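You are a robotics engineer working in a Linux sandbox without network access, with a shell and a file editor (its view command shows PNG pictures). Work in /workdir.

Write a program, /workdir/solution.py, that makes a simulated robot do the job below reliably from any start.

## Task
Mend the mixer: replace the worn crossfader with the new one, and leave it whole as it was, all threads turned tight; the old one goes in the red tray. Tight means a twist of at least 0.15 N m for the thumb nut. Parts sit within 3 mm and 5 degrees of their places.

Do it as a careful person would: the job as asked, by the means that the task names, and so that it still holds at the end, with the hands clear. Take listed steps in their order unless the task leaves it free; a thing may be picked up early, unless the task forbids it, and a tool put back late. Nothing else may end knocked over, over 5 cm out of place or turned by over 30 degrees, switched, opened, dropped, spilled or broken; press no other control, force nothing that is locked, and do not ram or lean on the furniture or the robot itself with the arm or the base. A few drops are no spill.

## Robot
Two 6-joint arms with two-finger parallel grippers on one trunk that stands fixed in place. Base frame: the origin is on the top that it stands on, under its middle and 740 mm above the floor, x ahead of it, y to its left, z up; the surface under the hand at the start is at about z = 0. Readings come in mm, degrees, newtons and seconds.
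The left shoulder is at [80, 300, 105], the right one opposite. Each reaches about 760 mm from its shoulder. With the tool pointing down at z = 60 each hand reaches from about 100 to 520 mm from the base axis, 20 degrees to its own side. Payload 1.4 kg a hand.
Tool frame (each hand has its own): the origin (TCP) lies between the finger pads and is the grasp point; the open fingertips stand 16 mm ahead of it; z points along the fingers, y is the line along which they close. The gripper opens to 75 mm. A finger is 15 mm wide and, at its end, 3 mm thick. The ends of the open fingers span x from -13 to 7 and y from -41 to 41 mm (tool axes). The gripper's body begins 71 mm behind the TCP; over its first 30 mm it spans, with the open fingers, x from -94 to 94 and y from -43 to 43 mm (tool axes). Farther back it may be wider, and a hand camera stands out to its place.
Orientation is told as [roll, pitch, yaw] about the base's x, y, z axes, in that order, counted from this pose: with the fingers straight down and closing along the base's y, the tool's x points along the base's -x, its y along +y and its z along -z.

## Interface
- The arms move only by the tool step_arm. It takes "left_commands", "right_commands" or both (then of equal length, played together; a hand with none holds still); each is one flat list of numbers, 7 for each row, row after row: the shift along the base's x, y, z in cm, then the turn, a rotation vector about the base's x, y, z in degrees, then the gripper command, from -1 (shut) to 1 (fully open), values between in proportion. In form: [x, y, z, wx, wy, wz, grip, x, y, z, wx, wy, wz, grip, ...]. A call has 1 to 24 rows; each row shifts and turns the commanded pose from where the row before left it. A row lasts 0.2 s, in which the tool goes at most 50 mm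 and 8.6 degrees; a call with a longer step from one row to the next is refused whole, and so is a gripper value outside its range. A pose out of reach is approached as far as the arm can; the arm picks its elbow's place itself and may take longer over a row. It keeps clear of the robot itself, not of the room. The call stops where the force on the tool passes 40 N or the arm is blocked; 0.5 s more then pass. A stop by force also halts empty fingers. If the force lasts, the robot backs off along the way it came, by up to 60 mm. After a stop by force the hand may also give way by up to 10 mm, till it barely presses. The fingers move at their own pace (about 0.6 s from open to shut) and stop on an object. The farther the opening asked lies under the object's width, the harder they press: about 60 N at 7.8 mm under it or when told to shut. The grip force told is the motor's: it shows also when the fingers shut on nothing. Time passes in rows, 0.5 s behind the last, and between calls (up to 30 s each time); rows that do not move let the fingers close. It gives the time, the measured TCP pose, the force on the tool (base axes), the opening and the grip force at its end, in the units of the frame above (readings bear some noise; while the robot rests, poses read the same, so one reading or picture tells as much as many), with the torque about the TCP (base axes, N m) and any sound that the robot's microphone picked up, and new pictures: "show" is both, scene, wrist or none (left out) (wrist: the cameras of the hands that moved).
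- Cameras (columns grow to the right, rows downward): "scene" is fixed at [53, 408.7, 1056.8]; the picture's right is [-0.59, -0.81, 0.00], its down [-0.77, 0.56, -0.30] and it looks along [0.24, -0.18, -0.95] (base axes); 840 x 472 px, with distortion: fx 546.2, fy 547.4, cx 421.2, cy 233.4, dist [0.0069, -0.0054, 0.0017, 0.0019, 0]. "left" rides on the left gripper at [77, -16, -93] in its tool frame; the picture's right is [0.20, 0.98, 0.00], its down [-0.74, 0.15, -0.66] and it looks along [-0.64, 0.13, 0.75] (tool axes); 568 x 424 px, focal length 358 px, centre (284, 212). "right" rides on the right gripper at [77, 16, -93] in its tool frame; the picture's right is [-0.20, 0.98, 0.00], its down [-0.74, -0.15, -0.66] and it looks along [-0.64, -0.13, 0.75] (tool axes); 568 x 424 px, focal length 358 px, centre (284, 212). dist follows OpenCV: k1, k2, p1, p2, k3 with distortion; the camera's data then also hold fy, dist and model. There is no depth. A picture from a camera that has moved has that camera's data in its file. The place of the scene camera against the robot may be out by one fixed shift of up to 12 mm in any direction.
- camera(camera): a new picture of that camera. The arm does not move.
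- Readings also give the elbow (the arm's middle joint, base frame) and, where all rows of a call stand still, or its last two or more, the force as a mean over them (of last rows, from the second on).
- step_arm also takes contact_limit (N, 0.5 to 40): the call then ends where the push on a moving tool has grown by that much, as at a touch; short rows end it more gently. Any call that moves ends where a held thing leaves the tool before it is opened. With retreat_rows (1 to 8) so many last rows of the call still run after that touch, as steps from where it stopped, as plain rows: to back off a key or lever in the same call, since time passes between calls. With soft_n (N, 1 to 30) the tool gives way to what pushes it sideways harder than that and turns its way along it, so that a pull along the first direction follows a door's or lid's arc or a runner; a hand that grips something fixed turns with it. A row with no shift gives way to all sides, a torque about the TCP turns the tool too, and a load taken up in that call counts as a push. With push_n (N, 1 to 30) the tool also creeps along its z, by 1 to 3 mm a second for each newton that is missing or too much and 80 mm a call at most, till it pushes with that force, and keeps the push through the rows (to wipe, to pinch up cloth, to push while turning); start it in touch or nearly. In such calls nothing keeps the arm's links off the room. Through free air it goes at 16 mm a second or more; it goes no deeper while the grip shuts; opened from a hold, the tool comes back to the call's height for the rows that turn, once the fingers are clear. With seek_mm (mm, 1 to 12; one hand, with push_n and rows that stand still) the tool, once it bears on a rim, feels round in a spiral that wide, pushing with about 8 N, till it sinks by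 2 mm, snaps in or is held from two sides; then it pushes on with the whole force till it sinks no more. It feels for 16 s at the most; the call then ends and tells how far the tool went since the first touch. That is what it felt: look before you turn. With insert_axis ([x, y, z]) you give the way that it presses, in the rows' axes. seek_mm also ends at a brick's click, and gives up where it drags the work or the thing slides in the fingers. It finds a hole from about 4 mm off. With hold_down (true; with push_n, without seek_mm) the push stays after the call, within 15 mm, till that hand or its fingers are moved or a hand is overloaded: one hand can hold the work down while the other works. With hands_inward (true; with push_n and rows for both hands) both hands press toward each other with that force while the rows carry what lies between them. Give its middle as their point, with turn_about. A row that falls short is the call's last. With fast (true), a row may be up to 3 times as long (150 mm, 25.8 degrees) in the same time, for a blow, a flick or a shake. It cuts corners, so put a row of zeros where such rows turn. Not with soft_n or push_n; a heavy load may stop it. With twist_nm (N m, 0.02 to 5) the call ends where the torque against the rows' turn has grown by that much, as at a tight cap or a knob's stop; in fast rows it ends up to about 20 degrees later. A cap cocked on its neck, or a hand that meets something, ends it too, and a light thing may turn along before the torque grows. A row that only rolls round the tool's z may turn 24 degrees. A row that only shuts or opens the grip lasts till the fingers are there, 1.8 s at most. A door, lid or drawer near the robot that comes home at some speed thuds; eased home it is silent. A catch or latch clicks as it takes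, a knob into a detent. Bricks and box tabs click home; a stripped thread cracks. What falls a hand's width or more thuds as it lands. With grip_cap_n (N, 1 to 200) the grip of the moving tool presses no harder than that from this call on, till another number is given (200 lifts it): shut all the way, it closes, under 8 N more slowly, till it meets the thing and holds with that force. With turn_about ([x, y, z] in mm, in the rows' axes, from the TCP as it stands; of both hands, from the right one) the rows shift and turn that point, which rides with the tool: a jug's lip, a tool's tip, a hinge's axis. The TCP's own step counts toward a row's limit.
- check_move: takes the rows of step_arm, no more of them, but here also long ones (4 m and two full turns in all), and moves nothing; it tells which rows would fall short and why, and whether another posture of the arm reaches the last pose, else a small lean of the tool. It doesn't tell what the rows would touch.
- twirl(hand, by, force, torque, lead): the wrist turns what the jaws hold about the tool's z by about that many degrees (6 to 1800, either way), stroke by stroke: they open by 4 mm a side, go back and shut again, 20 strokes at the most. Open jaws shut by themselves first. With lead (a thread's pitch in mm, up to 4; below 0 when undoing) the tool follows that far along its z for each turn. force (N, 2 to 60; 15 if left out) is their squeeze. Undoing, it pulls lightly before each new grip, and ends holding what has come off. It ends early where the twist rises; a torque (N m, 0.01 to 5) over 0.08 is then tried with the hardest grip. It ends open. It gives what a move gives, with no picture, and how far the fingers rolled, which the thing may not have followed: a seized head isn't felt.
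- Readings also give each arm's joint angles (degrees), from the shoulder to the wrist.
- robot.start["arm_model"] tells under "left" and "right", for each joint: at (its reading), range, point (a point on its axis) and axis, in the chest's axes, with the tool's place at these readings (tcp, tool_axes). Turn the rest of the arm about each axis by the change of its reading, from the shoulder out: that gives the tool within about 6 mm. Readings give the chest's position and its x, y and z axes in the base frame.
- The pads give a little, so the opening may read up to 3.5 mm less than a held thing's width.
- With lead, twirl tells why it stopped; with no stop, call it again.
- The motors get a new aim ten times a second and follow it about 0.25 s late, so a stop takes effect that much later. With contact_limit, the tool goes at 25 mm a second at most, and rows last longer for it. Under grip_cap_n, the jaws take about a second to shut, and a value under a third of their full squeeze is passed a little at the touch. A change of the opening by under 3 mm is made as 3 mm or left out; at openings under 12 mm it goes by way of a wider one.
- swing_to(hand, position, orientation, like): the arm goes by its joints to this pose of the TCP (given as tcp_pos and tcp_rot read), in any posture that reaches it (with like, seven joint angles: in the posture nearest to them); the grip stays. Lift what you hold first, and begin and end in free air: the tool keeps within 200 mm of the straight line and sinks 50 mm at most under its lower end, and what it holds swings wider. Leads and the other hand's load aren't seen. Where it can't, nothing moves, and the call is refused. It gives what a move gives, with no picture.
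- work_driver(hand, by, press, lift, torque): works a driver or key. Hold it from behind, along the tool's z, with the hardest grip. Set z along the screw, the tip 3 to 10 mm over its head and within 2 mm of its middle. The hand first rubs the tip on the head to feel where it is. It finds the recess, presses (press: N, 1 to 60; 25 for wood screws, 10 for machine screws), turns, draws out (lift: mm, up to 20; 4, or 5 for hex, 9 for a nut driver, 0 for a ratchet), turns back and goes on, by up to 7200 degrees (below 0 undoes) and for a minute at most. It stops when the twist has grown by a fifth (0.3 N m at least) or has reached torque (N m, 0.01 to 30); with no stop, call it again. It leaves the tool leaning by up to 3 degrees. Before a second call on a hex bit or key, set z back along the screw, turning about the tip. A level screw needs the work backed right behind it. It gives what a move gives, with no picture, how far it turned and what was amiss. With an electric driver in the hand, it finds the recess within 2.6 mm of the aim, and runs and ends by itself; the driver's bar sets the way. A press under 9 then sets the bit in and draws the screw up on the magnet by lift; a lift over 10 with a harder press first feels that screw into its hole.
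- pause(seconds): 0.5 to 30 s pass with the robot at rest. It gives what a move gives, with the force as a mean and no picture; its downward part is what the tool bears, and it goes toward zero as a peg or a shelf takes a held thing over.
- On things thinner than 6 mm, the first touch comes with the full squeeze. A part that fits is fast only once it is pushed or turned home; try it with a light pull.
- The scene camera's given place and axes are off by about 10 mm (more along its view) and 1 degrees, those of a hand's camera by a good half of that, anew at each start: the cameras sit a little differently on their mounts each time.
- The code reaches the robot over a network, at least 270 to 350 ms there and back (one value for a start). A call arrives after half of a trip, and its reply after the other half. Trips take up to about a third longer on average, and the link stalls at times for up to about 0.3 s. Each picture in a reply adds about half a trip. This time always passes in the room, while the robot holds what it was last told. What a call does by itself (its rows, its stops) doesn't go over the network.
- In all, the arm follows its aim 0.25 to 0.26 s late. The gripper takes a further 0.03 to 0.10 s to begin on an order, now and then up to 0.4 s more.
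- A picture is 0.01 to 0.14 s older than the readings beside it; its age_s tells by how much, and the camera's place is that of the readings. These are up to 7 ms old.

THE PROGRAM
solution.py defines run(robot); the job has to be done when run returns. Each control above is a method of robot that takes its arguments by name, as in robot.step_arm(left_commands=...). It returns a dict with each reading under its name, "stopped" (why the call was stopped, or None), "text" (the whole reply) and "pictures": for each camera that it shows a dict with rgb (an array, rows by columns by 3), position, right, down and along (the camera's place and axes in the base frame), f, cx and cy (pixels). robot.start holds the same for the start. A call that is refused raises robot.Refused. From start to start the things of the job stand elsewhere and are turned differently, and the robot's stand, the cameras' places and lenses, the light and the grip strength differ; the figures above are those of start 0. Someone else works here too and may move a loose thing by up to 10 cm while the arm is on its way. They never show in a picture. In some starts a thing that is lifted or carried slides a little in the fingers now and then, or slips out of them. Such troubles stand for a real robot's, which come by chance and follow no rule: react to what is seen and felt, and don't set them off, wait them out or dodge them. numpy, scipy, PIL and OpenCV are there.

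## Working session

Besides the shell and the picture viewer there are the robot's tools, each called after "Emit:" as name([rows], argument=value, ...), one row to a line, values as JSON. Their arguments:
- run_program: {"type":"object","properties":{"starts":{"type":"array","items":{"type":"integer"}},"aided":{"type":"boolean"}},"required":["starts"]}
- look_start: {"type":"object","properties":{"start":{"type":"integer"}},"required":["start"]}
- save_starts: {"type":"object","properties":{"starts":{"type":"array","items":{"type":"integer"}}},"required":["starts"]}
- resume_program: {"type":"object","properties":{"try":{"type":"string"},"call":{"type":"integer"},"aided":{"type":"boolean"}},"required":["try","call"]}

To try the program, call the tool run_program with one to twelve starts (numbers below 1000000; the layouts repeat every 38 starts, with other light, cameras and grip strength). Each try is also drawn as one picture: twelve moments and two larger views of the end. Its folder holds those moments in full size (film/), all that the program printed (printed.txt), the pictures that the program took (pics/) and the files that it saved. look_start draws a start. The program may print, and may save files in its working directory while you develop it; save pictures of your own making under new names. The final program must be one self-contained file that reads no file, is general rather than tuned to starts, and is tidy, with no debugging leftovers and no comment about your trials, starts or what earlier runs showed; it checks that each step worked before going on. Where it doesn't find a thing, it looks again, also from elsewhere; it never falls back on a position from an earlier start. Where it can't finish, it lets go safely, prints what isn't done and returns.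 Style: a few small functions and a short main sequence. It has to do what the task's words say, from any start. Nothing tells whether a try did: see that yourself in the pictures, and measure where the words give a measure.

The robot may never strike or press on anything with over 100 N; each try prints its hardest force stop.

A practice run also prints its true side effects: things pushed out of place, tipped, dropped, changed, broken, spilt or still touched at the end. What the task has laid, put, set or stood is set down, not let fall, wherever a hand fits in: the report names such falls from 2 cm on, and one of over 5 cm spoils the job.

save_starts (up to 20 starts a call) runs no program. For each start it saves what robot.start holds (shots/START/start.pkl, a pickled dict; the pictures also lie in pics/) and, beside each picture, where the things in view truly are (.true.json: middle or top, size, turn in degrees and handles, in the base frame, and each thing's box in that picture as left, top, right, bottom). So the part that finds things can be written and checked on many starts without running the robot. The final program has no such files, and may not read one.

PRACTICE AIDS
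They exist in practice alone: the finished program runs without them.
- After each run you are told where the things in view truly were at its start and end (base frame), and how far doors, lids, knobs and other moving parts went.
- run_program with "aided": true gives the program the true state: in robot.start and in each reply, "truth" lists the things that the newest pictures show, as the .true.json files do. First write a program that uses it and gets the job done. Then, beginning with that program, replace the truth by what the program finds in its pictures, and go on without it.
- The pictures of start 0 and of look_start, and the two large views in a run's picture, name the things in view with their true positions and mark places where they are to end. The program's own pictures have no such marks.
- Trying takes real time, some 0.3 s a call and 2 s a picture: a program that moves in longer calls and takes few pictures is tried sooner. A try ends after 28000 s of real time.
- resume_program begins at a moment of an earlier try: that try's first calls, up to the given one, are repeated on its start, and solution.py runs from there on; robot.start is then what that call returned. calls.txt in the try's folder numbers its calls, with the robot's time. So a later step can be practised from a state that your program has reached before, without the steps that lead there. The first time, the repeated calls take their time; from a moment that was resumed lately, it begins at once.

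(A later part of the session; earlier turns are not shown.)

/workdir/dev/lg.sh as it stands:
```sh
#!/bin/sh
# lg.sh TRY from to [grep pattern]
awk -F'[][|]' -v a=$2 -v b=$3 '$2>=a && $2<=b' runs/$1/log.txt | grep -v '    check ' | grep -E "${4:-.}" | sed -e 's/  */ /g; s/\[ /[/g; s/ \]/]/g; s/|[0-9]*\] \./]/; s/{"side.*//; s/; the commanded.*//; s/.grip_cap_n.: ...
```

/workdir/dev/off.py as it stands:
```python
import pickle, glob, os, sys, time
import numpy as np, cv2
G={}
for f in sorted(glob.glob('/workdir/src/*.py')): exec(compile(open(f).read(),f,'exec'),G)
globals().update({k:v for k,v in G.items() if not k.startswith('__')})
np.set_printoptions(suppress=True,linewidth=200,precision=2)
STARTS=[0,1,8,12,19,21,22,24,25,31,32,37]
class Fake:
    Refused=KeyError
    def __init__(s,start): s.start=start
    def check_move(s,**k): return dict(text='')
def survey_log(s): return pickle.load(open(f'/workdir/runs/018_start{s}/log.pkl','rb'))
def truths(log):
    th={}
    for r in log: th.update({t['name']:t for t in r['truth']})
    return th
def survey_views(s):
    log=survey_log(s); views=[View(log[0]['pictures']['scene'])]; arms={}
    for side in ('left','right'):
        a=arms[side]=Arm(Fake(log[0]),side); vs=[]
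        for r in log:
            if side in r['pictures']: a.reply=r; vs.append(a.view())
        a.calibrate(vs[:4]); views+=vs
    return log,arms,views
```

```bash
cd /workdir && cat src/50_things*
```

```text
# ---------------------------------------------------------------- the things of the job

UPRIGHT = pose()
HALF_TURNS, ANY_TURN = (0, 180), range(0, 360, 15)


@dataclass
class Grip:
    """A pose of the hand on a thing, whose cost grows when it has failed. stroke is how far it turns a nut.

    The fingers come on with some play, and the width that they then find may be off by the leeway.
    """
    pose: np.ndarray
    width: float
    lean: float
    cost: float = 0
    stroke: float = 0
    play: float = 18
    leeway: float = 2.5

    @property
    def opening(self):
        return self.width + self.play


def grips(tips, yaws, width, leans=(0, 10, -10, 20, -20, 30, -30), frame=UPRIGHT, cants=(0,)):
    """Grips with the fingertips at a point, leaning about the line along which they close or canted across it."""
    return [Grip(frame @ pose(*tips, cant, 0, yaw) @ pose(pitch=lean) @ pose(z=16) @ DOWN, width, abs(lean) + 3 * abs(cant))
            for yaw in yaws for lean in leans for cant in cants]


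def rolled(size, angle, endwise=False):
    """The pose in which a box meets the ground when it is rolled about its length, or else tipped toward its end."""
    turn = pose(pitch=angle) if endwise else pose(roll=-angle)
    return pose(z=np.abs(turn[2, :3]) @ size / 2) @ turn @ pose(z=-size[2] / 2)


def on_end(place):
    return abs(place[2, 0]) > 0.75


def stands(place):
    return place[2, 2] > 0.75


class Thing:
    """Something on the bench. Its frame lies in the middle of its foot.

    turns are those that leave it looking the same, rests the ways it can lie, and from a roll of short
    it drops upright. seat is its place in the mixer, and entry the height over the seat at which it
    hangs just clear. body is its look in the fingers' shadow and closeup its look on the mat, in views
    of these tones, which have weights. slip tells how far it may be off in a grip, along and about the tool's axes.
    A part is lost from when it has fallen or is missed till it is held again.
    """
    shape = body = closeup = tint = seat = place = None
    grips = side_grips = rescue_grips = ()
    turns, rests, tones, lost = HALF_TURNS, [UPRIGHT], dict(plain=1), False
    short, entry, sag, raised, least_score = 18, 0, 0, 0, 0.6
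    slip = (2, 0.1, 0.5, 0.05, 1, 0.05)

    def __init__(self, name, size, **traits):
        self.name, self.size = name, np.array(size, float)
        vars(self).update(traits)

    @property
    def small(self):
        """Whether the thing is too small for one picture to tell its distance well."""
        return self.size.max() < 40

    @property
    def level(self):
        return apply(self.place, self.points)[:, 2].min()

    @property
    def middle(self):
        return apply(self.place, (0, 0, self.size[2] / 2))

    @property
    def rest(self):
        """The way of lying that is nearest to the thing's pose."""
        return max(self.rests, key=lambda rest: rest[2, :3] @ self.place[2, :3])

    @property
    def likely_rests(self):
        """Only a fall puts a part on its end."""
        return [rest for rest in self.rests if not on_end(rest) or self.lost or rest is self.rest]

    @property
    def askew(self):
        return angle_between(self.rest[2, :3], self.place[2, :3]) > 11

    @property
    def levelled(self):
        """The thing's place on the mat, without the errors in its tilt and height."""
        return pose(*self.middle[:2], yaw=heading(self.place @ inv(self.rest))) @ self.rest

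    def grips_at(self, place):
        return self.grips if stands(place) else self.side_grips

    def patch(self, rest):
        """The middle and the extent of what shows in the thing's tint when it rests that way."""
        return apply(rest, (0, 0, self.size[2] / 2)), np.abs(rest[:3, :3]) @ self.size

    @property
    def points(self):
        xs, ys = (np.linspace(-length / 2, length / 2, int(length / 30) + 2) for length in self.size[:2])
        return np.array([(x, y, z) for x in xs for y in ys for z in (0, self.size[2])])

    def distance(self, points):
        return outside(points, self.place, self.size)


def outside(points, place, size):
    """How far points lie outside a box that stands at a place."""
    beyond = np.abs(apply(inv(place @ pose(z=size[2] / 2)), points)) - np.divide(size, 2)
    return norm(np.maximum(beyond, 0), axis=-1) + np.minimum(beyond.max(-1), 0)


def small_part(name, size, shape, **traits):
    """A part that is rolled back upright in steps. Out of a tight place it is fetched from any side."""
    rests = [rolled(size, roll) for roll in (0, 90, 180)] + [rolled(size, 90, endwise=True)] * (size[0] > size[1])
    ways, rescues, corners = [], [], np.concatenate([face[0] for face in shape.faces])
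    for rest in rests[1:]:
        ways += grips((0, 0, 5), HALF_TURNS if on_end(rest) else (90, 270), 0, (0, 18, -18, 36), inv(rest))
    for rest in rests:
        rescues += grips((0, 0, 8), ANY_TURN, 0, (0, 20, -20), inv(rest), (0, 18, -18))
    ways, rescues = ([replace(grip, width=np.ptp(corners @ grip.pose[:3, 1]), play=play, leeway=15) for grip in group]
                     for group, play in ((ways, 18), (rescues, 10)))
    return Thing(name, size, shape=shape, rests=rests, side_grips=ways, rescue_grips=rescues, **traits)


def cap(name, colour, seat):
    ways = grips((0, 0, 5), (0, 180), 13.5) + grips((0, 0, 5), (90, 270), 23.4)
    body, stripe = block(0, 0, 0.3, 17.8, 23.4, 13.4, colour), face(oblong(0, 0, 18.1, 21.5, 2.5), WHITE)
    return small_part(name, (24, 14, 18), shape=body + stripe, body=body, tint=colour,
                      tones=dict(plain=1, lifted=1, hues=0.7), grips=ways, seat=seat, entry=14)


def nut(name, seat):
    ways = [replace(grip, stroke=stroke, cost=cost) for stroke, cost in ((135, 0), (75, 25)) for grip in grips((0, 0, 6), ANY_TURN, 23.4)]
    return small_part(name, (24, 24, 16), shape=nut_shape(), closeup=loose_nut_shape(), tint=BLACK,
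                      tones=dict(lifted=1, hues=0.8), grips=ways, seat=seat, entry=19, turns=ANY_TURN)


def crossfader(name, colour, tint):
    """Upright it is gripped across its width, on its side by its lever or across its height."""
    size = (84, 20, 22)
    rests = [UPRIGHT, rolled(size, 90)]
    lying = inv(rests[1])
    ways = grips((0, 19.5, 7.5), [90], 7.8, [30], lying)
    for x, yaw in ((17, 0), (-17, 180)):
        ways += grips((x, 0, 5), [yaw], 21.4, frame=lying)
        ways += grips((x, 0, 10), [yaw], 23.5, range(-24, 25, 8), lying, (14, -14, 19, -19, 24, -24))
    return Thing(name, size, shape=fader_shape(colour), tint=tint, tones=dict(plain=1, hues=1), rests=rests, short=16,
                 grips=grips((0, 0, 9), HALF_TURNS, 19.1), side_grips=ways, seat=pose(0, -107, 35), entry=16,
                 slip=(2, 0.1, 2, 0.05, 2, 0.05))


def red_tray():
    return Thing("red tray", (150, 110, 25), shape=tray_shape(), tint=RED)


class Mixer(Thing):
    """The case with the parts that sit on it."""

    def __init__(self):
        super().__init__("mixer", (220, 300, 81), tint=SILVER, turns=[0], least_score=0.25, case=case_shape())
        ribs = grips((-94.3, 9, 6), (90, 270), 11.6) + grips((94.3, 9, 6), (90, 270), 11.6)
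        self.plate = Thing("face plate", (218, 147, 20), shape=plate_shape(), tint=SILVER, grips=ribs, turns=[0],
                           seat=pose(0, -75, 58), entry=23, sag=10, least_score=0.25, slip=(2, 0.5, 2, 1.5, 4, 1))
        self.caps = [cap("left cap", BLACK, pose(-36, -38, 63)), cap("right cap", BLACK, pose(36, -38, 63)),
                     cap("red cap", RED, pose(0, -107, 63, yaw=90))]
        self.nuts = [nut("left nut", pose(-85, -122, 61)), nut("right nut", pose(85, -122, 61))]
        self.fader = crossfader("worn crossfader", BEIGE, SILVER)
        self.parts = [self.fader, self.plate, *self.nuts, *self.caps]

    @property
    def shape(self):
        hidden = self.parts[:1] if self.plate in self.parts else []
        return self.case + total(part.shape.at(pose(z=part.raised) @ part.seat) for part in self.parts if part not in hidden)

    def patch(self, rest):
        return self.plate.patch(self.plate.seat @ pose(z=-7))

    def distance(self, points):
        boxes = ((0, (220, 300, 61)), (-75, (200, 125, 81)), (82, (120, 110, 76)))
        return np.min([outside(points, self.place @ pose(y=y), size) for y, size in boxes], 0)

    def off_fittings(self, points):
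        """How near points in the mixer's frame come to the ribs, knobs, levers, studs and parts on its top."""
        boxes = [(part.seat, part.size if part in self.parts else (7, 7, 14)) for part in self.caps + self.nuts]
        for side in (-1, 1):
            boxes += [(pose(side * 94.3, -47.4, 61), (11, 64, 17)), (pose(side * 52, 82, 60), (15, 108, 16))]
        return min(outside(points, place, size).min() for place, size in boxes)


# ---------------------------------------------------------------- finding things

def merit(view, shape, place, others, shine):
    """How well a shape's pixels have the right tints, each tint counting for itself; less where few of them show.

    shine tells how much it counts where a black face looks light.
    """
    colours, _, owner = render(view, [(shape.shaded(place, 0), place), *view.hand, *others])
    colours, (red, blue, green, light, dark) = colours[owner == 0], view.tints[:, owner == 0]
    wanted = np.r_[tints_of(colours) & colours.any(1), [~colours.any(1)]]
    right = [red, blue, green, np.maximum(light, 0.6 * dark), np.maximum(dark, shine * light), ~green]
    counts = wanted.sum(1)
    shares = (wanted * right).sum(1) / np.sqrt(counts + 20)
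    return shares.sum() / (counts / np.sqrt(counts + 20) + 0.1).sum() * min(len(colours) / 3000, 1) ** 0.15


def blankness(view, thing, place):
    """1 where a thing's faces are blank in the picture, less where a stripe, slot or hole shows that the pose does not explain."""
    colours, _, owner = render(view, [((thing.closeup or thing.shape).shaded(place), place), *view.hand])
    flat = (owner == 0) & (relief(colours[..., 1] + 300.0 * owner, 7) == 0)
    return max(1 - 3 * (relief(view.lifted.rgb.mean(-1), 3)[flat] > 25).sum() / (flat.sum() + 50), 0.5)


def isolation(view, thing, place, others):
    """1 where a small part explains a patch of its tint that nothing else does, and all around it looks as it should."""
    _, nearness, owner = render(view, [(thing.shape, place), *view.hand])
    own, votes, no_mat = owner == 0, view.votes(thing.tint, others, beside=False), view.votes(MAT, others) < 0
    new = (votes > 0) & (render(view, others)[1] < 1.1 * nearness)
    ring = (relief(own.astype(np.uint8), 15) > relief(own.astype(np.uint8), 5)) & ~own & (votes != 0)
    alike = (norm(view.lifted.rgb - np.median(view.lifted.rgb[own], 0), axis=-1) < 30) & ~view.tints[TINTS.index(MAT)]
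    return min(new[own].mean() / 0.6, 1) * max(1 - 2.5 * ((alike | no_mat)[ring].sum() + 10) / (ring.sum() + 10), 0)


def flips(thing, rest):
    """The turns that change the look of a thing that rests this way, but not the patch it covers."""
    return [0] if 180 in thing.turns and abs(rest[2, 2]) > 0.9 else HALF_TURNS


def sightings(view, votes, thing, middle, radius):
    """The poses at which a patch of the thing's size gets the most votes, with their scores."""
    for rest in thing.likely_rests:
        centre, extent = thing.patch(rest)
        cell = max(extent[:2].min() / 20, radius / 200)
        inner = (extent[:2] / cell / 2).round().astype(int) * 2 + 1
        outer = inner + 2 * (inner.min() // 4 + 1)
        peaks = []
        for yaw in range(0, 180, 6):
            corner = pose(*middle[:2], middle[2] + centre[2], yaw=yaw) @ pose(-radius, -radius)
            grid = view.overhead(votes, corner, cell, int(2 * radius / cell))
            inside, around = (cv2.boxFilter(grid, -1, box.tolist(), None, (-1, -1), False, cv2.BORDER_CONSTANT) for box in (inner, outer))
            scores = inside / inner.prod() - 0.5 * (around - inside) / (outer.prod() - inner.prod())
            for _ in range(3):
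                _, score, _, spot = cv2.minMaxLoc(scores)
                peaks.append((score, corner @ pose(*np.multiply(spot, cell))))
                cv2.circle(scores, spot, int(inner.max()), -1, -1)
        kept = []
        for score, place in sorted(peaks, key=lambda peak: -peak[0]):
            known = [norm((place - k)[:2, 3]) < 0.6 * extent.max() and abs(place[0, :2] @ k[0, :2]) > 0.7 for k in kept]
            if score > thing.least_score and len(kept) < 4 and not any(known):
                kept.append(place)
                yield from ((score, place @ pose(yaw=flip) @ pose(*-centre) @ rest) for flip in flips(thing, rest))


def measure(view, thing, guess, doubt, others, search, centre=UPRIGHT):
    """The pose of a thing near a guess, and how sure it is (0 to 1).

    doubt tells how far the guess may be off at a centre on the thing: across, up, in tilt and in turn.
    A picture hardly tells the roll of a slim thing, so that is kept.
    """
    guess, shape = guess @ centre, (thing.closeup or thing.shape).at(inv(centre))
    (across, up, tilt, turn), upright = doubt, np.abs(guess[2, :3])
    tilt = np.where([np.delete(thing.size, k).max() < 40 for k in range(3)], 0.1, tilt)
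    spread = np.r_[across + (up - across) * upright, tilt + (turn - tilt) * upright]
    trials = []
    for tone, weight in thing.tones.items():
        place, quality = fit(getattr(view, tone), shape, guess, spread, view.hand + others, search)
        trials.append((place @ inv(centre), weight * quality * merit(view, shape, place, others, 0.75 if thing.small else 0.4)))
    return max(trials, key=lambda trial: trial[1])


def home_in(view, thing, place, others):
    """Measures a thing from a rough guess; gives its pose and a score, which is 0 if it is not there."""
    doubt, least = (20, 15, 15, 7) if thing.lost else (20, 7, 1.5, 7), 0.5 if thing.lost and not thing.small else 0.3
    stages = [(view.coarse, 14, 0.1), (view.coarse, 6, 0.2)] if thing.size.max() > 100 else []
    for image, search, needed in stages + [(view, 24, 0.15), (view, 8, least)]:
        place, score = measure(image, thing, place, doubt, [] if thing.lost else others, search)
        if score < needed:
            return place, 0
    return place, score


def old_guesses(views, thing):
    """Poses, each with a view, for a thing that is where it was or has just tipped over."""
    spot = pose(z=thing.level) @ thing.levelled @ inv(thing.rest)
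    tipped = [spot @ pose(yaw=flip) @ rest for rest in thing.likely_rests for flip in flips(thing, rest) if flip or rest is not thing.rest]
    return [(place, view) for view in views for place in [thing.place, *tipped]]


def new_guesses(views, thing, others):
    """Poses, each with a view, from patches of a thing's tint. A lost part may also lie on the mixer."""
    middles, radius, found = [(250, 0, 0)], 600, []
    if thing.place is not None:
        middles = [np.r_[thing.middle[:2], level] for level in ((0, 60) if thing.lost else [thing.level])]
        radius = 450 if thing.lost else 130 + thing.size.max() / 2
    for view in views:
        votes = view.votes(thing.tint, others, beside=not thing.lost)
        found += [(score, place, view) for middle in middles for score, place in sightings(view, votes, thing, middle, radius)]
    yield from (entry[1:] for entry in sorted(found, key=lambda entry: -entry[0])[:60 if thing.lost else 40])


def likelihood(view, thing, place):
    """How much a pose counts: less in the scene camera, far from where the thing was, or lying another way."""
    weight = (1 if view.hand else 0.6) * (blankness(view, thing, place) if len(thing.rests) > 1 else 1)
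    if thing.place is None:
        return weight
    near = thing.lost or norm((place - thing.place)[:2, 3]) < 25 + thing.size.max()
    habit = 0.02 if not thing.small else 0.1 if thing.lost else 0.18
    return weight * (1 if near else 0.6) * (1 - habit * (1 - place[:3, 2] @ thing.place[:3, 2]))


def find(views, thing, others=(), needed=lambda place: 0):
    """The pose at which a thing is most surely seen in these views, with the score needed there; or None."""
    others, best = list(others), (0, None)
    for guesses in ([] if thing.place is None else old_guesses(views, thing), new_guesses(views, thing, others)):
        for guess, view in guesses:
            place, score = home_in(view, thing, guess, others)
            if score > best[0] and thing.lost and thing.small:
                score *= isolation(view, thing, place, others)
            if score > best[0] and score > needed(place):
                best = max(best, (score * likelihood(view, thing, place), place), key=lambda trial: trial[0])
        if best[0] > (0.42 if thing.small else 0.55):
            break
    return best[1]
```

```bash
cd /workdir && cat dev/ed.py && cat tmp/t11.py && cat tmp/m8.py && cat dev/offck.py && cat dev/rec.py | head -120
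```

```text
def _p(f): return '/workdir/'+(f if '/' in f else f'src/{f}.py')
def sub(f,a,b):
    f=_p(f); s=open(f).read(); assert s.count(a)==1,(f,a,s.count(a)); open(f,'w').write(s.replace(a,b))
def between(f,a,b,new):
    f=_p(f); s=open(f).read(); i=s.index(a); j=s.index(b,i) if b else len(s); open(f,'w').write(s[:i]+new+s[j:])
import sys; sys.path.insert(0,'/workdir/tmp')
from m8 import *
def one(t):
    h,he,tray,f,d=fresh(t); arm=h.arm
    w,site=way_to_stand(h,f,False); g,place=w.choose(f,site); arm=w.arm
    load=apply(inv(g.pose),f.points); arm.opening=0
    way=np.array(w.ways(pose(z=45)@f.place@g.pose,pose(z=50)@place@g.pose,load)[0])
    im,P=mapimg(h,2)
    for tool in way[::2]: cv2.polylines(im,[cv2.convexHull(np.array([P(x) for x in apply(tool,hand_points(10))]))],True,(0,255,255),1)
    cv2.polylines(im,[cv2.convexHull(np.array([P(x) for x in apply(place@g.pose,hand_points(g.opening))]))],True,(0,0,255),2)
    print(t,arm.side,g.lean,place[:2,3].round(),'open at goal',h.bench.least(h.bench.open,apply(place@g.pose,hand_points(g.opening))).round(),'along',h.bench.least(h.bench.open,apply(way,hand_points(10))).min().round())
    im=np.rot90(im[60:560,60:520].transpose(1,0,2),2).copy(); cv2.putText(im,t[9:],(4,14),0,.5,(255,255,255),1); return im
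if __name__=='__main__':
    from multiprocessing import Pool
    ims=Pool(2).map(one,sys.argv[1:]); ims+=[ims[0]*0]*(-len(ims)%3); cv2.imwrite('/workdir/tmp/o.png',np.vstack([np.hstack(ims[i:i+3]) for i in range(0,len(ims),3)]))
import sys; sys.path.insert(0,'/workdir/tmp')
from m2 import *
from m1 import mapimg
def fresh(t):
    d,vs=survey_of(t); h,he,tray,f=ck(t,0)
    for x in (h,he): x.bench=Bench(vs,x.bench.things,x.bench.fixtures)
    return h,he,tray,f,d
Hand.rest=lambda s:None
def dry(t):
    h,he,tray,f,d=fresh(t); m=h.mixer; out=[]; t0=time.time()
    for k in range(5):
        if f.place[2,2]>.9 and h.choose(f,h.seats(f)): break
        try: w,site=way_to_stand(h,f,k>0); c=w.choose(f,site)
        except Trouble: c=None
        if not c: out.append('NOWAY fader'); break
        f.place=c[1]; f.place=f.levelled; out.append(f"{w.arm.side[0]}{c[0].lean}>{c[1][:2,3].round()}")
    for p in m.caps+m.nuts+[m.plate]:
        c=h.choose(p,h.spots(p))
        if not c: out.append('NOWAY '+p.name); continue
        m.parts.remove(p); p.place=c[1]; h.bench.things.append(p); out.append(f"{p.name[:6]} {c[0].lean}{'/%d'%c[0].stroke if c[0].stroke else ''}" + (f" margin {h.bench.room(apply(p.place,p.points),[p]):.0f}/{h.bench.least(h.bench.mat,apply(p.place,p.points)):.0f}" if p is m.plate else ''))
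    for p in [f,m.plate]+m.nuts+m.caps:
        if not h.choose(p,h.seats(p)): out.append('NOBACK '+p.name)
    print(t,round(time.time()-t0),' '.join(out).replace('. ',' ').replace('.]',']'))
    im,P=mapimg(h,1)
    for th in d['truth']:
        if 'centre' in th and not any(k in th['name'] for k in('mixer','plate','nut','cap','fader','tray')):
            cv2.polylines(im,[np.array([P(x) for x in apply(pose(*th['centre'],yaw=th['yaw']),oblong(0,0,0,*th['size'][:2]))])],True,(255,0,255),1)
    im=np.rot90(im[20:340,30:280].transpose(1,0,2),2).copy(); cv2.putText(im,t[9:],(4,14),0,.5,(255,255,255),1); return im
if __name__=='__main__':
    from multiprocessing import Pool
    ims=Pool(2).map(dry,sys.argv[1:]); ims+=[ims[0]*0]*(-len(ims)%4); cv2.imwrite('/workdir/tmp/o.png',np.vstack([np.hstack(ims[i:i+4]) for i in range(0,len(ims),4)]))
"""offline checkpoint loader: hand, helper, tray, fader = ck(TRY, step)"""
import sys; sys.path.insert(0,'/workdir/dev')
from off import *
def ck(t,k):
    d=pickle.load(open(f'/workdir/runs/{t}/ck{k:02d}.pkl','rb')); robot=Fake(pickle.load(open('/workdir/shots/0/start.pkl','rb')))
    arms=[Arm(robot,s) for s in (d['side'],'left' if d['side']=='right' else 'right')]
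    mixer,tray,fader=Mixer(),red_tray(),crossfader("new crossfader",BLUE,BLUE); al=[mixer,tray,fader,mixer.fader,mixer.plate,*mixer.nuts,*mixer.caps]
    for th,p,r in zip(al,d['places'],d['raised']): th.place,th.raised=p,r
    things=[al[i] for i in d['loose']]; mixer.parts=[al[i] for i in d['parts']]; hands=[]
    for a,b,h in zip(arms,arms[::-1],d['hands']):
        a.mount=h['mount']; bench=Bench.__new__(Bench); bench.things,bench.fixtures=things,robot_parts(a,b); xx,yy=np.meshgrid(*[np.arange(360)*5]*2); bench.cells=np.dstack([xx-600,yy-900,0*xx]); bench.mat,bench.open=h['mat'].astype(np.float32),h['open'].astype(np.float32)
        hands.append(Hand(a,bench,mixer))
    hands[0].helper,hands[1].helper=hands[::-1]
    for th,l in zip(al,d.get("lost",[])): th.lost=l
    return hands[0],hands[1],tray,fader
def why(h,th,g,site=None):
    site=site or h.site_of(th); tools=h.tools(th,site,g); sl=[h.arm.slack(pose(z=l)@tools).min() for l in (0,20,45,75)]; pts=apply(tools,hand_points(g.opening))
    return f"w{g.width} lean{g.lean} slack {np.round(sl)} down {tools[0,0,2,2]:.2f} room {h.bench.room(pts,[th,site.host]).min():.0f} body {h.bench.room(pts[...,16:,:],[th]).min():.0f} low {pts[...,4:,2].min():.0f} rate {h.rate(th,site,g)[0]:.0f}"


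# ---- practice recorder (not part of the final program)
import pickle as _pickle, json as _json, os as _os, time as _time, traceback as _tb
np.set_printoptions(suppress=True, linewidth=200, precision=1)
_LOG = open('log.txt', 'w'); _S = dict(call=0, pic=0, truth={}, views=[], t=0)
def L(*a):
    print(f"[{_S['call']}|{_S['t']:.0f}]", *a, file=_LOG); _LOG.flush()
class _Proxy:
    def __init__(s, r): s._r = r; s.start = r.start; s.Refused = r.Refused
    def __getattr__(s, n):
        f = getattr(s._r, n)
        def g(**k):
            _S['call'] += 1
            if _S['t'] > _S.get('cap', 1e9): raise RuntimeError('practice time cap')
            try: r = f(**k)
            except s._r.Refused as e: L('REFUSED', n, e); raise
            _S['t'] = r.get('time', _S['t'])
            for t in r.get('truth') or []: _S['truth'][t['name']] = t
            _S['now'] = r.get('truth') or _S.get('now')
            if n == 'step_arm':
                side = 'left' if 'left_commands' in k else 'right'; rows = np.reshape(k[side + '_commands'], (-1, 7))
                o = {a: b for a, b in k.items() if 'commands' not in a and a != 'show'}
                L('   .', side[0], len(rows), 'd', rows[:, :3].sum(0) * 10, rows[:, 3:6].sum(0), '->', np.array(r[side + '_tcp_pos']), np.array(r[side + '_tcp_rot']),
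                  'gap', r[side + '_finger_gap'], 'F', np.array(r[side + '_ft_force']), 'Tz', r[side + '_torque'][2], o or '', 'PIC' if r['pictures'] else '', ('HEARD ' + str(r['heard'])) if r.get('heard') else '', ('STOP ' + str(r['stopped'])) if r['stopped'] else '', [(a, b) for a, b in r.items() if 'reach' in a] or '')
                if 'seek_mm' in k: L('   text', [l for l in r['text'].split('\n') if not l.startswith(('left_', 'right_', 'chest', 'time'))])
            if n == 'check_move' and 'every' not in r['text']: L('   check', r['text'][:150])
            return r
        return g
def _wrap(cls, name, fmt):
    f = getattr(cls, name)
    def g(s, *a, **k):
        r = f(s, *a, **k)
        try: L(name, fmt(s, r, *a, **k))
        except Exception as e: L(name, 'logfail', repr(e))
        return r
    setattr(cls, name, g)
_fit0 = fit
def fit(view, shape, guess, spread, others=(), search=0, faint=30):
    r = _fit0(view, shape, guess, spread, others, search, faint); _S['fit'] = (view, shape, guess, r, others, spread, search); return r
def _snap(tag):
    view, shape, guess, (place, q), others, spread, search = _S['fit']
    _os.makedirs('fits', exist_ok=True)
    _pickle.dump(dict(rgb=cv2.imencode('.png', view.rgb.astype(np.uint8))[1], lens=view.lens, centre=view.centre, camera=view.camera, shape=(shape.faces, shape.lines), guess=guess, place=place, q=q, spread=spread, search=search,
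                      others=[((o.faces, o.lines), p) for o, p in others], truth=_S.get('now')), open(f"fits/{_S['call']:04d}_{tag}.pkl", 'wb'))
    return f"q={q:.2f} moved {step_between(guess, place)}"
_measure0 = measure
def measure(view, thing, guess, doubt, others, search, centre=UPRIGHT):
    r = _S['score'] = _measure0(view, thing, guess, doubt, others, search, centre)
    _S['fit'] = (view, (thing.closeup or thing.shape).at(inv(centre)), guess @ centre, (r[0] @ centre, r[1]), view.hand + others, doubt, search); return r
_wrap(Hand, 'track', lambda s, r, thing, *a, **k: f"{thing.name} {r} {_snap('track')} miss {step_between(s.arm.tool, s.place_of(thing))[:3]}")
_wrap(Hand, 'inspect', lambda s, r: f"{s.held.name} {_snap('inspect')}")
_wrap(Hand, 'feel_level', lambda s, r, thing, g: f"{thing.name} level {thing.level:.1f}")
_wrap(Hand, 'locate', lambda s, r, thing, *a, **k: f"{thing.name} at {thing.place[:3, 3]} up {thing.place[2, :3]} hd {heading(thing.place):.0f} truth {[(t['centre'], t['yaw']) for t in _S.get('now') or [] if 'centre' in t and norm(np.array(t['centre'][:2]) - thing.place[:2, 3]) < 40]}")
_wrap(Hand, 'plan', lambda s, r, thing, site: f"{thing.name} w{r[0].width} lean{r[0].lean} to {(site.frame @ r[1])[:3, 3]} roll {s.arm.posture(s.place_of(thing) @ r[0].pose)[5]:.0f}->{s.arm.posture(site.frame @ r[1] @ r[0].pose)[5]:.0f}")
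_sinks0 = sinks
def sinks(hand, seat, depth):
    _S['left'] = None; rise = hand.arm.rise
    def rec(h, pace=6):
        if h > 0: _S['left'] = (inv(hand.mixer.place @ seat) @ hand.place_of(hand.held))[:3, 3]
        return rise(h, pace)
    hand.arm.rise = rec
    try: r = _sinks0(hand, seat, depth)
    finally: del hand.arm.rise
    L('SINKS', hand.held.name, r, (inv(hand.mixer.place @ seat) @ hand.place_of(hand.held))[:3, 3] if r else _S['left'], 'entry-depth', hand.held.entry - depth); return r
_find0 = find
def find(views, thing, others=(), possible=lambda place: 0):
    h = getattr(getattr(possible, 'func', None), '__self__', None); taken = [h.place_of(o)[:3, 3] for o in h.bench.things + h.mixer.parts if o is not thing and o.small and thing.small] if h else []
    r = _find0(views, thing, others, possible); _os.makedirs('finds', exist_ok=True); sh = lambda l: [((o.faces, o.lines), p) for o, p in l]
    _pickle.dump(dict(views=[dict(rgb=cv2.imencode('.png', v.rgb.astype(np.uint8))[1], lens=v.lens, centre=v.centre, camera=v.camera, hand=sh(v.hand)) for v in views], name=thing.name, parts=[p.name for p in getattr(thing, 'parts', [])],
        others=sh(others), old=thing.place, lost=thing.lost, taken=taken, result=r, truth=list(_S['truth'].values())), open(f"finds/{_S['call']:04d}_{thing.name.replace(' ', '-')}.pkl", 'wb'))
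    L('find', thing.name, 'LOST' if thing.lost else '', len(views), None if r is None else (r[:3, 3], round(heading(r)), round(r[2, 2], 2)))
    return r
def _parts(mixer, tray, fader): return [mixer, tray, fader, mixer.fader, mixer.plate, *mixer.nuts, *mixer.caps]
def _dump(hand, tray, fader, k):
    helper = hand.helper; al = _parts(hand.mixer, tray, fader)
    _pickle.dump(dict(step=k, call=_S['call'], side=hand.arm.side, hands=[dict(mount=h.arm.mount, opening=h.arm.opening, mat=h.bench.mat.astype(np.float16), open=h.bench.open.astype(np.float16)) for h in (hand, helper)],
                      places=[t.place for t in al], raised=[t.raised for t in al], lost=[t.lost for t in al], loose=[al.index(t) for t in hand.bench.things], parts=[al.index(t) for t in hand.mixer.parts]), open(f'ck{k:02d}.pkl', 'wb'))
def _load(robot, c):
    d = _pickle.load(open(f"/workdir/runs/{c['try']}/ck{c['step']:02d}.pkl", 'rb')); _S['call'] = d['call']
    now = robot.start; robot.start = _pickle.load(open('/workdir/shots/0/start.pkl', 'rb'))
    arms = [Arm(robot, s) for s in (d['side'], 'left' if d['side'] == 'right' else 'right')]
    mixer, tray, fader = Mixer(), red_tray(), crossfader("new crossfader", BLUE, BLUE); al = _parts(mixer, tray, fader)
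    for t, p, r in zip(al, d['places'], d['raised']): t.place, t.raised = p, r
    for t, l in zip(al, d.get("lost", [])): t.lost = l
    things = [al[i] for i in d['loose']]; mixer.parts = [al[i] for i in d['parts']]; hands = []
    for a, b, h in zip(arms, arms[::-1], d['hands']):
        a.reply, a.mount, a.opening = now, h['mount'], h['opening']; a.aim = a.tool
        bench = Bench.__new__(Bench); bench.things, bench.fixtures = things, robot_parts(a, b); xx, yy = np.meshgrid(*[np.arange(360) * 5] * 2); bench.cells = np.dstack([xx - 600, yy - 900, 0 * xx]); bench.mat, bench.open = h['mat'].astype(np.float32), h['open'].astype(np.float32)
        hands.append(Hand(a, bench, mixer))
    hands[0].helper, hands[1].helper = hands[::-1]
    return hands[0], tray, fader
_survey0, _steps0, _attempt0, _run0 = survey, steps_of_job, attempt, run
def _cfg(): return _CFG
def survey(robot):
    _S['first'] = 0; _S['last'] = _cfg().get('last', 99); _S['cap'] = robot.start['time'] + _cfg().get('cap', 3000)
    if robot.start['time'] > 0:
        c = min(_cfg()['resume'], key=lambda c: norm(np.array(c['tcp']) - robot.start[c['side'] + '_tcp_pos']))
        _S['which'] = _cfg()['resume'].index(c); _S['first'] = c['step']; r = _load(robot, c)
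    else: r = _survey0(robot)
    _S['state'] = r; L('SURVEY', r[0].arm.side, [(t.name, t.place[:2, 3], round(heading(t.place))) for t in r[0].bench.things])
    return r
def steps_of_job(*a):
    _S['k'] = _S['first']; return _steps0(*a)[_S['first']:_S['last'] + 1]
def attempt(hands, *st):
    k = _S['k']; _S['k'] += 1; _dump(*_S['state'], k); arm = _S['state'][0].arm
    L('STEP', k, st[0].__name__, st[1].name, _json.dumps(dict(side=arm.side, tcp=list(arm.read('tcp_pos'))))); return _attempt0(hands, *st)
_print0 = print
def print(*a, **k):
    if 'file' in k: return _print0(*a, **k)
    if a[0] != _S.get('said') and not (_CFG.get('small') and 'Trouble' in a[0]): _print0(f"[{_S['call']}]", str(a[0])[:110])
    _S['said'] = a[0]; L('PRINT', *a)
def run(robot):
    try: _run0(_Proxy(robot))
    except SystemError: pass
    except Exception:
        L('CRASH', _tb.format_exc()); _print0(_tb.format_exc()[-330:])
    L('END cpu', round(_time.process_time()))
```

```bash
cd /workdir && cp -r src tmp/src_ctx15a && python3 tmp/t11.py 046_start212 046_start215 046_start250 046_start253 046_start222 046_start259
```

```text
046_start215 right 30 [  97. -102.] open at goal 27.0 along 5.0
046_start250 right 30 [-217. -122.] open at goal 65.0 along -5.0
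046_start222 left 20 [543. 291.] open at goal 30.0 along 30.0
046_start212 right 30 [  97. -121.] open at goal 25.0 along -5.0
046_start253 right 30 [-177. -141.] open at goal 86.0 along -5.0multiprocessing.pool.RemoteTraceback: 
"""
Traceback (most recent call last):
  File "/workdir/tmp/t11.py", line 7, in one
    way=np.array(w.ways(pose(z=45)@f.place@g.pose,pose(z=50)@place@g.pose,load)[0])
                 ~~~~~~~~~~~~~~~~~~~~~~~~~~~~~~~~~~~~~~~~~~~~~~~~~~~~~~~~~~~~~~^^^
IndexError: list index out of range
"""

The above exception was the direct cause of the following exception:

Traceback (most recent call last):
  File "/workdir/tmp/t11.py", line 15, in <module>
    ims=Pool(2).map(one,sys.argv[1:]); ims+=[ims[0]*0]*(-len(ims)%3); cv2.imwrite('/workdir/tmp/o.png',np.vstack([np.hstack(ims[i:i+3]) for i in range(0,len(ims),3)]))
IndexError: list index out of range
```

View /workdir/tmp/o.png

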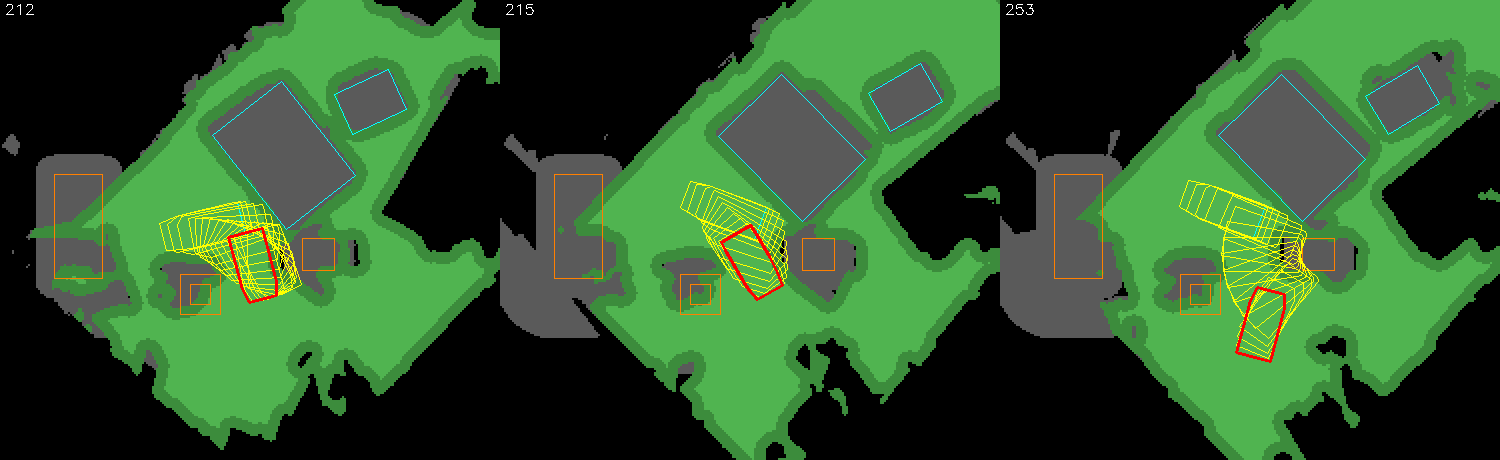

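```bash
cd /workdir && grep -n "STEP\|PRINT\|plan " runs/046_start212/log.txt | head -20 | cut -c1-170; echo; W=170 sh dev/lg.sh 046_start222 484 496 | head -40
```

```text
30:[26|107] STEP 0 stand_up new crossfader {"side": "right", "tcp": [299.3, -196.4, 149.3]}
31:[30|107] plan new crossfader w7.8 lean30 to [ -42.1 -517.9    2.8] roll -20->-90
36:[37|123] plan new crossfader w7.8 lean30 to [ -42.1 -517.9    2.8] roll -19->-90
46:[44|151] plan new crossfader w7.8 lean30 to [ -42.1 -517.9    2.8] roll -20->-90
62:[59|186] STEP 1 pull_off left cap {"side": "right", "tcp": [-41.7, -521.0, 95.4]}
63:[61|186] plan left cap w13.5 lean0 to [ 320. -440.    0.] roll -106->1
76:[72|229] plan left cap w13.5 lean0 to [ 320. -440.    0.] roll -107->1
92:[87|255] STEP 2 pull_off right cap {"side": "right", "tcp": [321.5, -440.4, 63.3]}
93:[89|255] plan right cap w13.5 lean10 to [ 520. -280.    0.] roll 76->-41
106:[99|298] plan right cap w13.5 lean10 to [ 520. -280.    0.] roll 76->-41
122:[114|326] STEP 3 pull_off red cap {"side": "right", "tcp": [518.3, -282.1, 63.4]}
123:[116|326] plan red cap w23.4 lean10 to [ 160. -120.    0.] roll -93->-32
137:[127|365] plan red cap w23.4 lean10 to [ 160. -120.    0.] roll -93->-32
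153:[142|390] STEP 4 unscrew left nut {"side": "right", "tcp": [159.1, -116.9, 64.3]}
154:[144|390] plan left nut w23.4 lean20 to [300.   0.   0.] roll -56->84
205:[190|602] plan left nut w23.4 lean20 to [300.   0.   0.] roll -56->84
221:[205|630] STEP 5 unscrew right nut {"side": "right", "tcp": [299.2, 1.6, 63.2]}
222:[207|630] plan right nut w23.4 lean20 to [ 540. -360.    0.] roll -62->-7
275:[254|874] plan right nut w23.4 lean20 to [ 540. -360.    0.] roll -62->-7
291:[269|901] STEP 6 lift_off face plate {"side": "right", "tcp": [536.9, -360.6, 62.5]}

[484] l 24 d [-50.5 318.4 63.2] [2.4 -1.8 -35.7] -> [347.3 280.2 132.] [-0.6 -0.4 25.] gap 22.4 F [-0.1 1.5 -1.1] Tz -0.03 
[485] l 7 d [1.3 0.2 0.1] [-0.8 -0.7 -0.4] -> [349.5 279.9 131.9] [-1.2 -0.8 24.6] gap 22.4 F [0.4 0.2 0.7] Tz 0.04 PIC 
[485|1382] inspect left nut q=0.57 moved [1. 0.5 0.1 0. -0.1 0.]
[485|1382] track left nut False q=0.34 moved [-0.8 4.7 -3.2 0.7 2.5 -1.6] miss [1. -0. -21.7]
[485|1382] find mixer 1 (array([254.8, 192.7, -7.1]), 177, np.float64(0.99))
[485|1382] locate mixer at [254.8 192.7 -7.1] up [-0. -0.1 1.] hd 177 truth []
[486|1382] plan left nut w23.4 lean0 to [342. 303.6 69.9] roll -24->-26
[488] l 24 d [-8.5 21.3 9.5] [6.1 -3.5 2.6] -> [340.8 301.9 141.3] [3.8 -5.3 27.1] gap 22.4 F [1.1 -0.3 0.6] Tz 0.0 
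[489] l 4 d [-0.6 -0.1 0.] [0.3 0.4 0.2] -> [339.6 301.3 141.8] [4.2 -5.2 27.] gap 22.4 F [-0.2 -1. -0.5] Tz -0.02 PIC 
[489|1392] inspect left nut q=0.67 moved [1.1 0.6 0.2 0. -0.1 -0.]
[489|1392] track left nut False q=0.25 moved [-0.5 3.9 -0.9 1. 2. 1.] miss [1.8 2.7 -21.5]
[489|1392] find mixer 1 (array([261.6, 179.8, -27.2]), -6, np.float64(1.0))
[489|1392] locate mixer at [261.6 179.8 -27.2] up [0. 0. 1.] hd -6 truth []
[490|1392] plan left nut w23.4 lean0 to [164. 65.2 29.] roll -26->-97
[492] l 24 d [-176.9 -236.8 -41.2] [-4.5 0.6 12.4] -> [162.8 65. 100.2] [0.6 -2.2 39.7] gap 22.4 F [-0.4 -0.5 0.2] Tz -0.04 
[493] l 5 d [0. -0.9 0.3] [-0.7 0.2 -0.2] -> [163.2 63.9 100.2] [0.3 -1.9 39.7] gap 22.4 F [-0.2 1. -0.4] Tz -0.01 PIC 
[493|1402] inspect left nut q=0.33 moved [1. 0.8 0.1 0. -0.1 -0.]
[493|1402] track left nut False q=0.20 moved [-3.9 -20.6 -8. -2.2 2.8 0.2] miss [1.1 1.1 -21.7]
[493|1402] find mixer 1 (array([270.9, 344.6, -26.1]), -5, np.float64(1.0))
[493|1402] locate mixer at [270.9 344.6 -26.1] up [0. 0. 1.] hd -5 truth []
[494|1402] plan left nut w23.4 lean0 to [174.5 229.6 31.2] roll -97->-45
[496] l 24 d [10.5 164.8 2.5] [0.4 1.1 -15.1] -> [173.6 228.3 103.6] [1. -1.2 24.4] gap 22.4 F [0.2 0.2 -0.1] Tz -0.01 
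```

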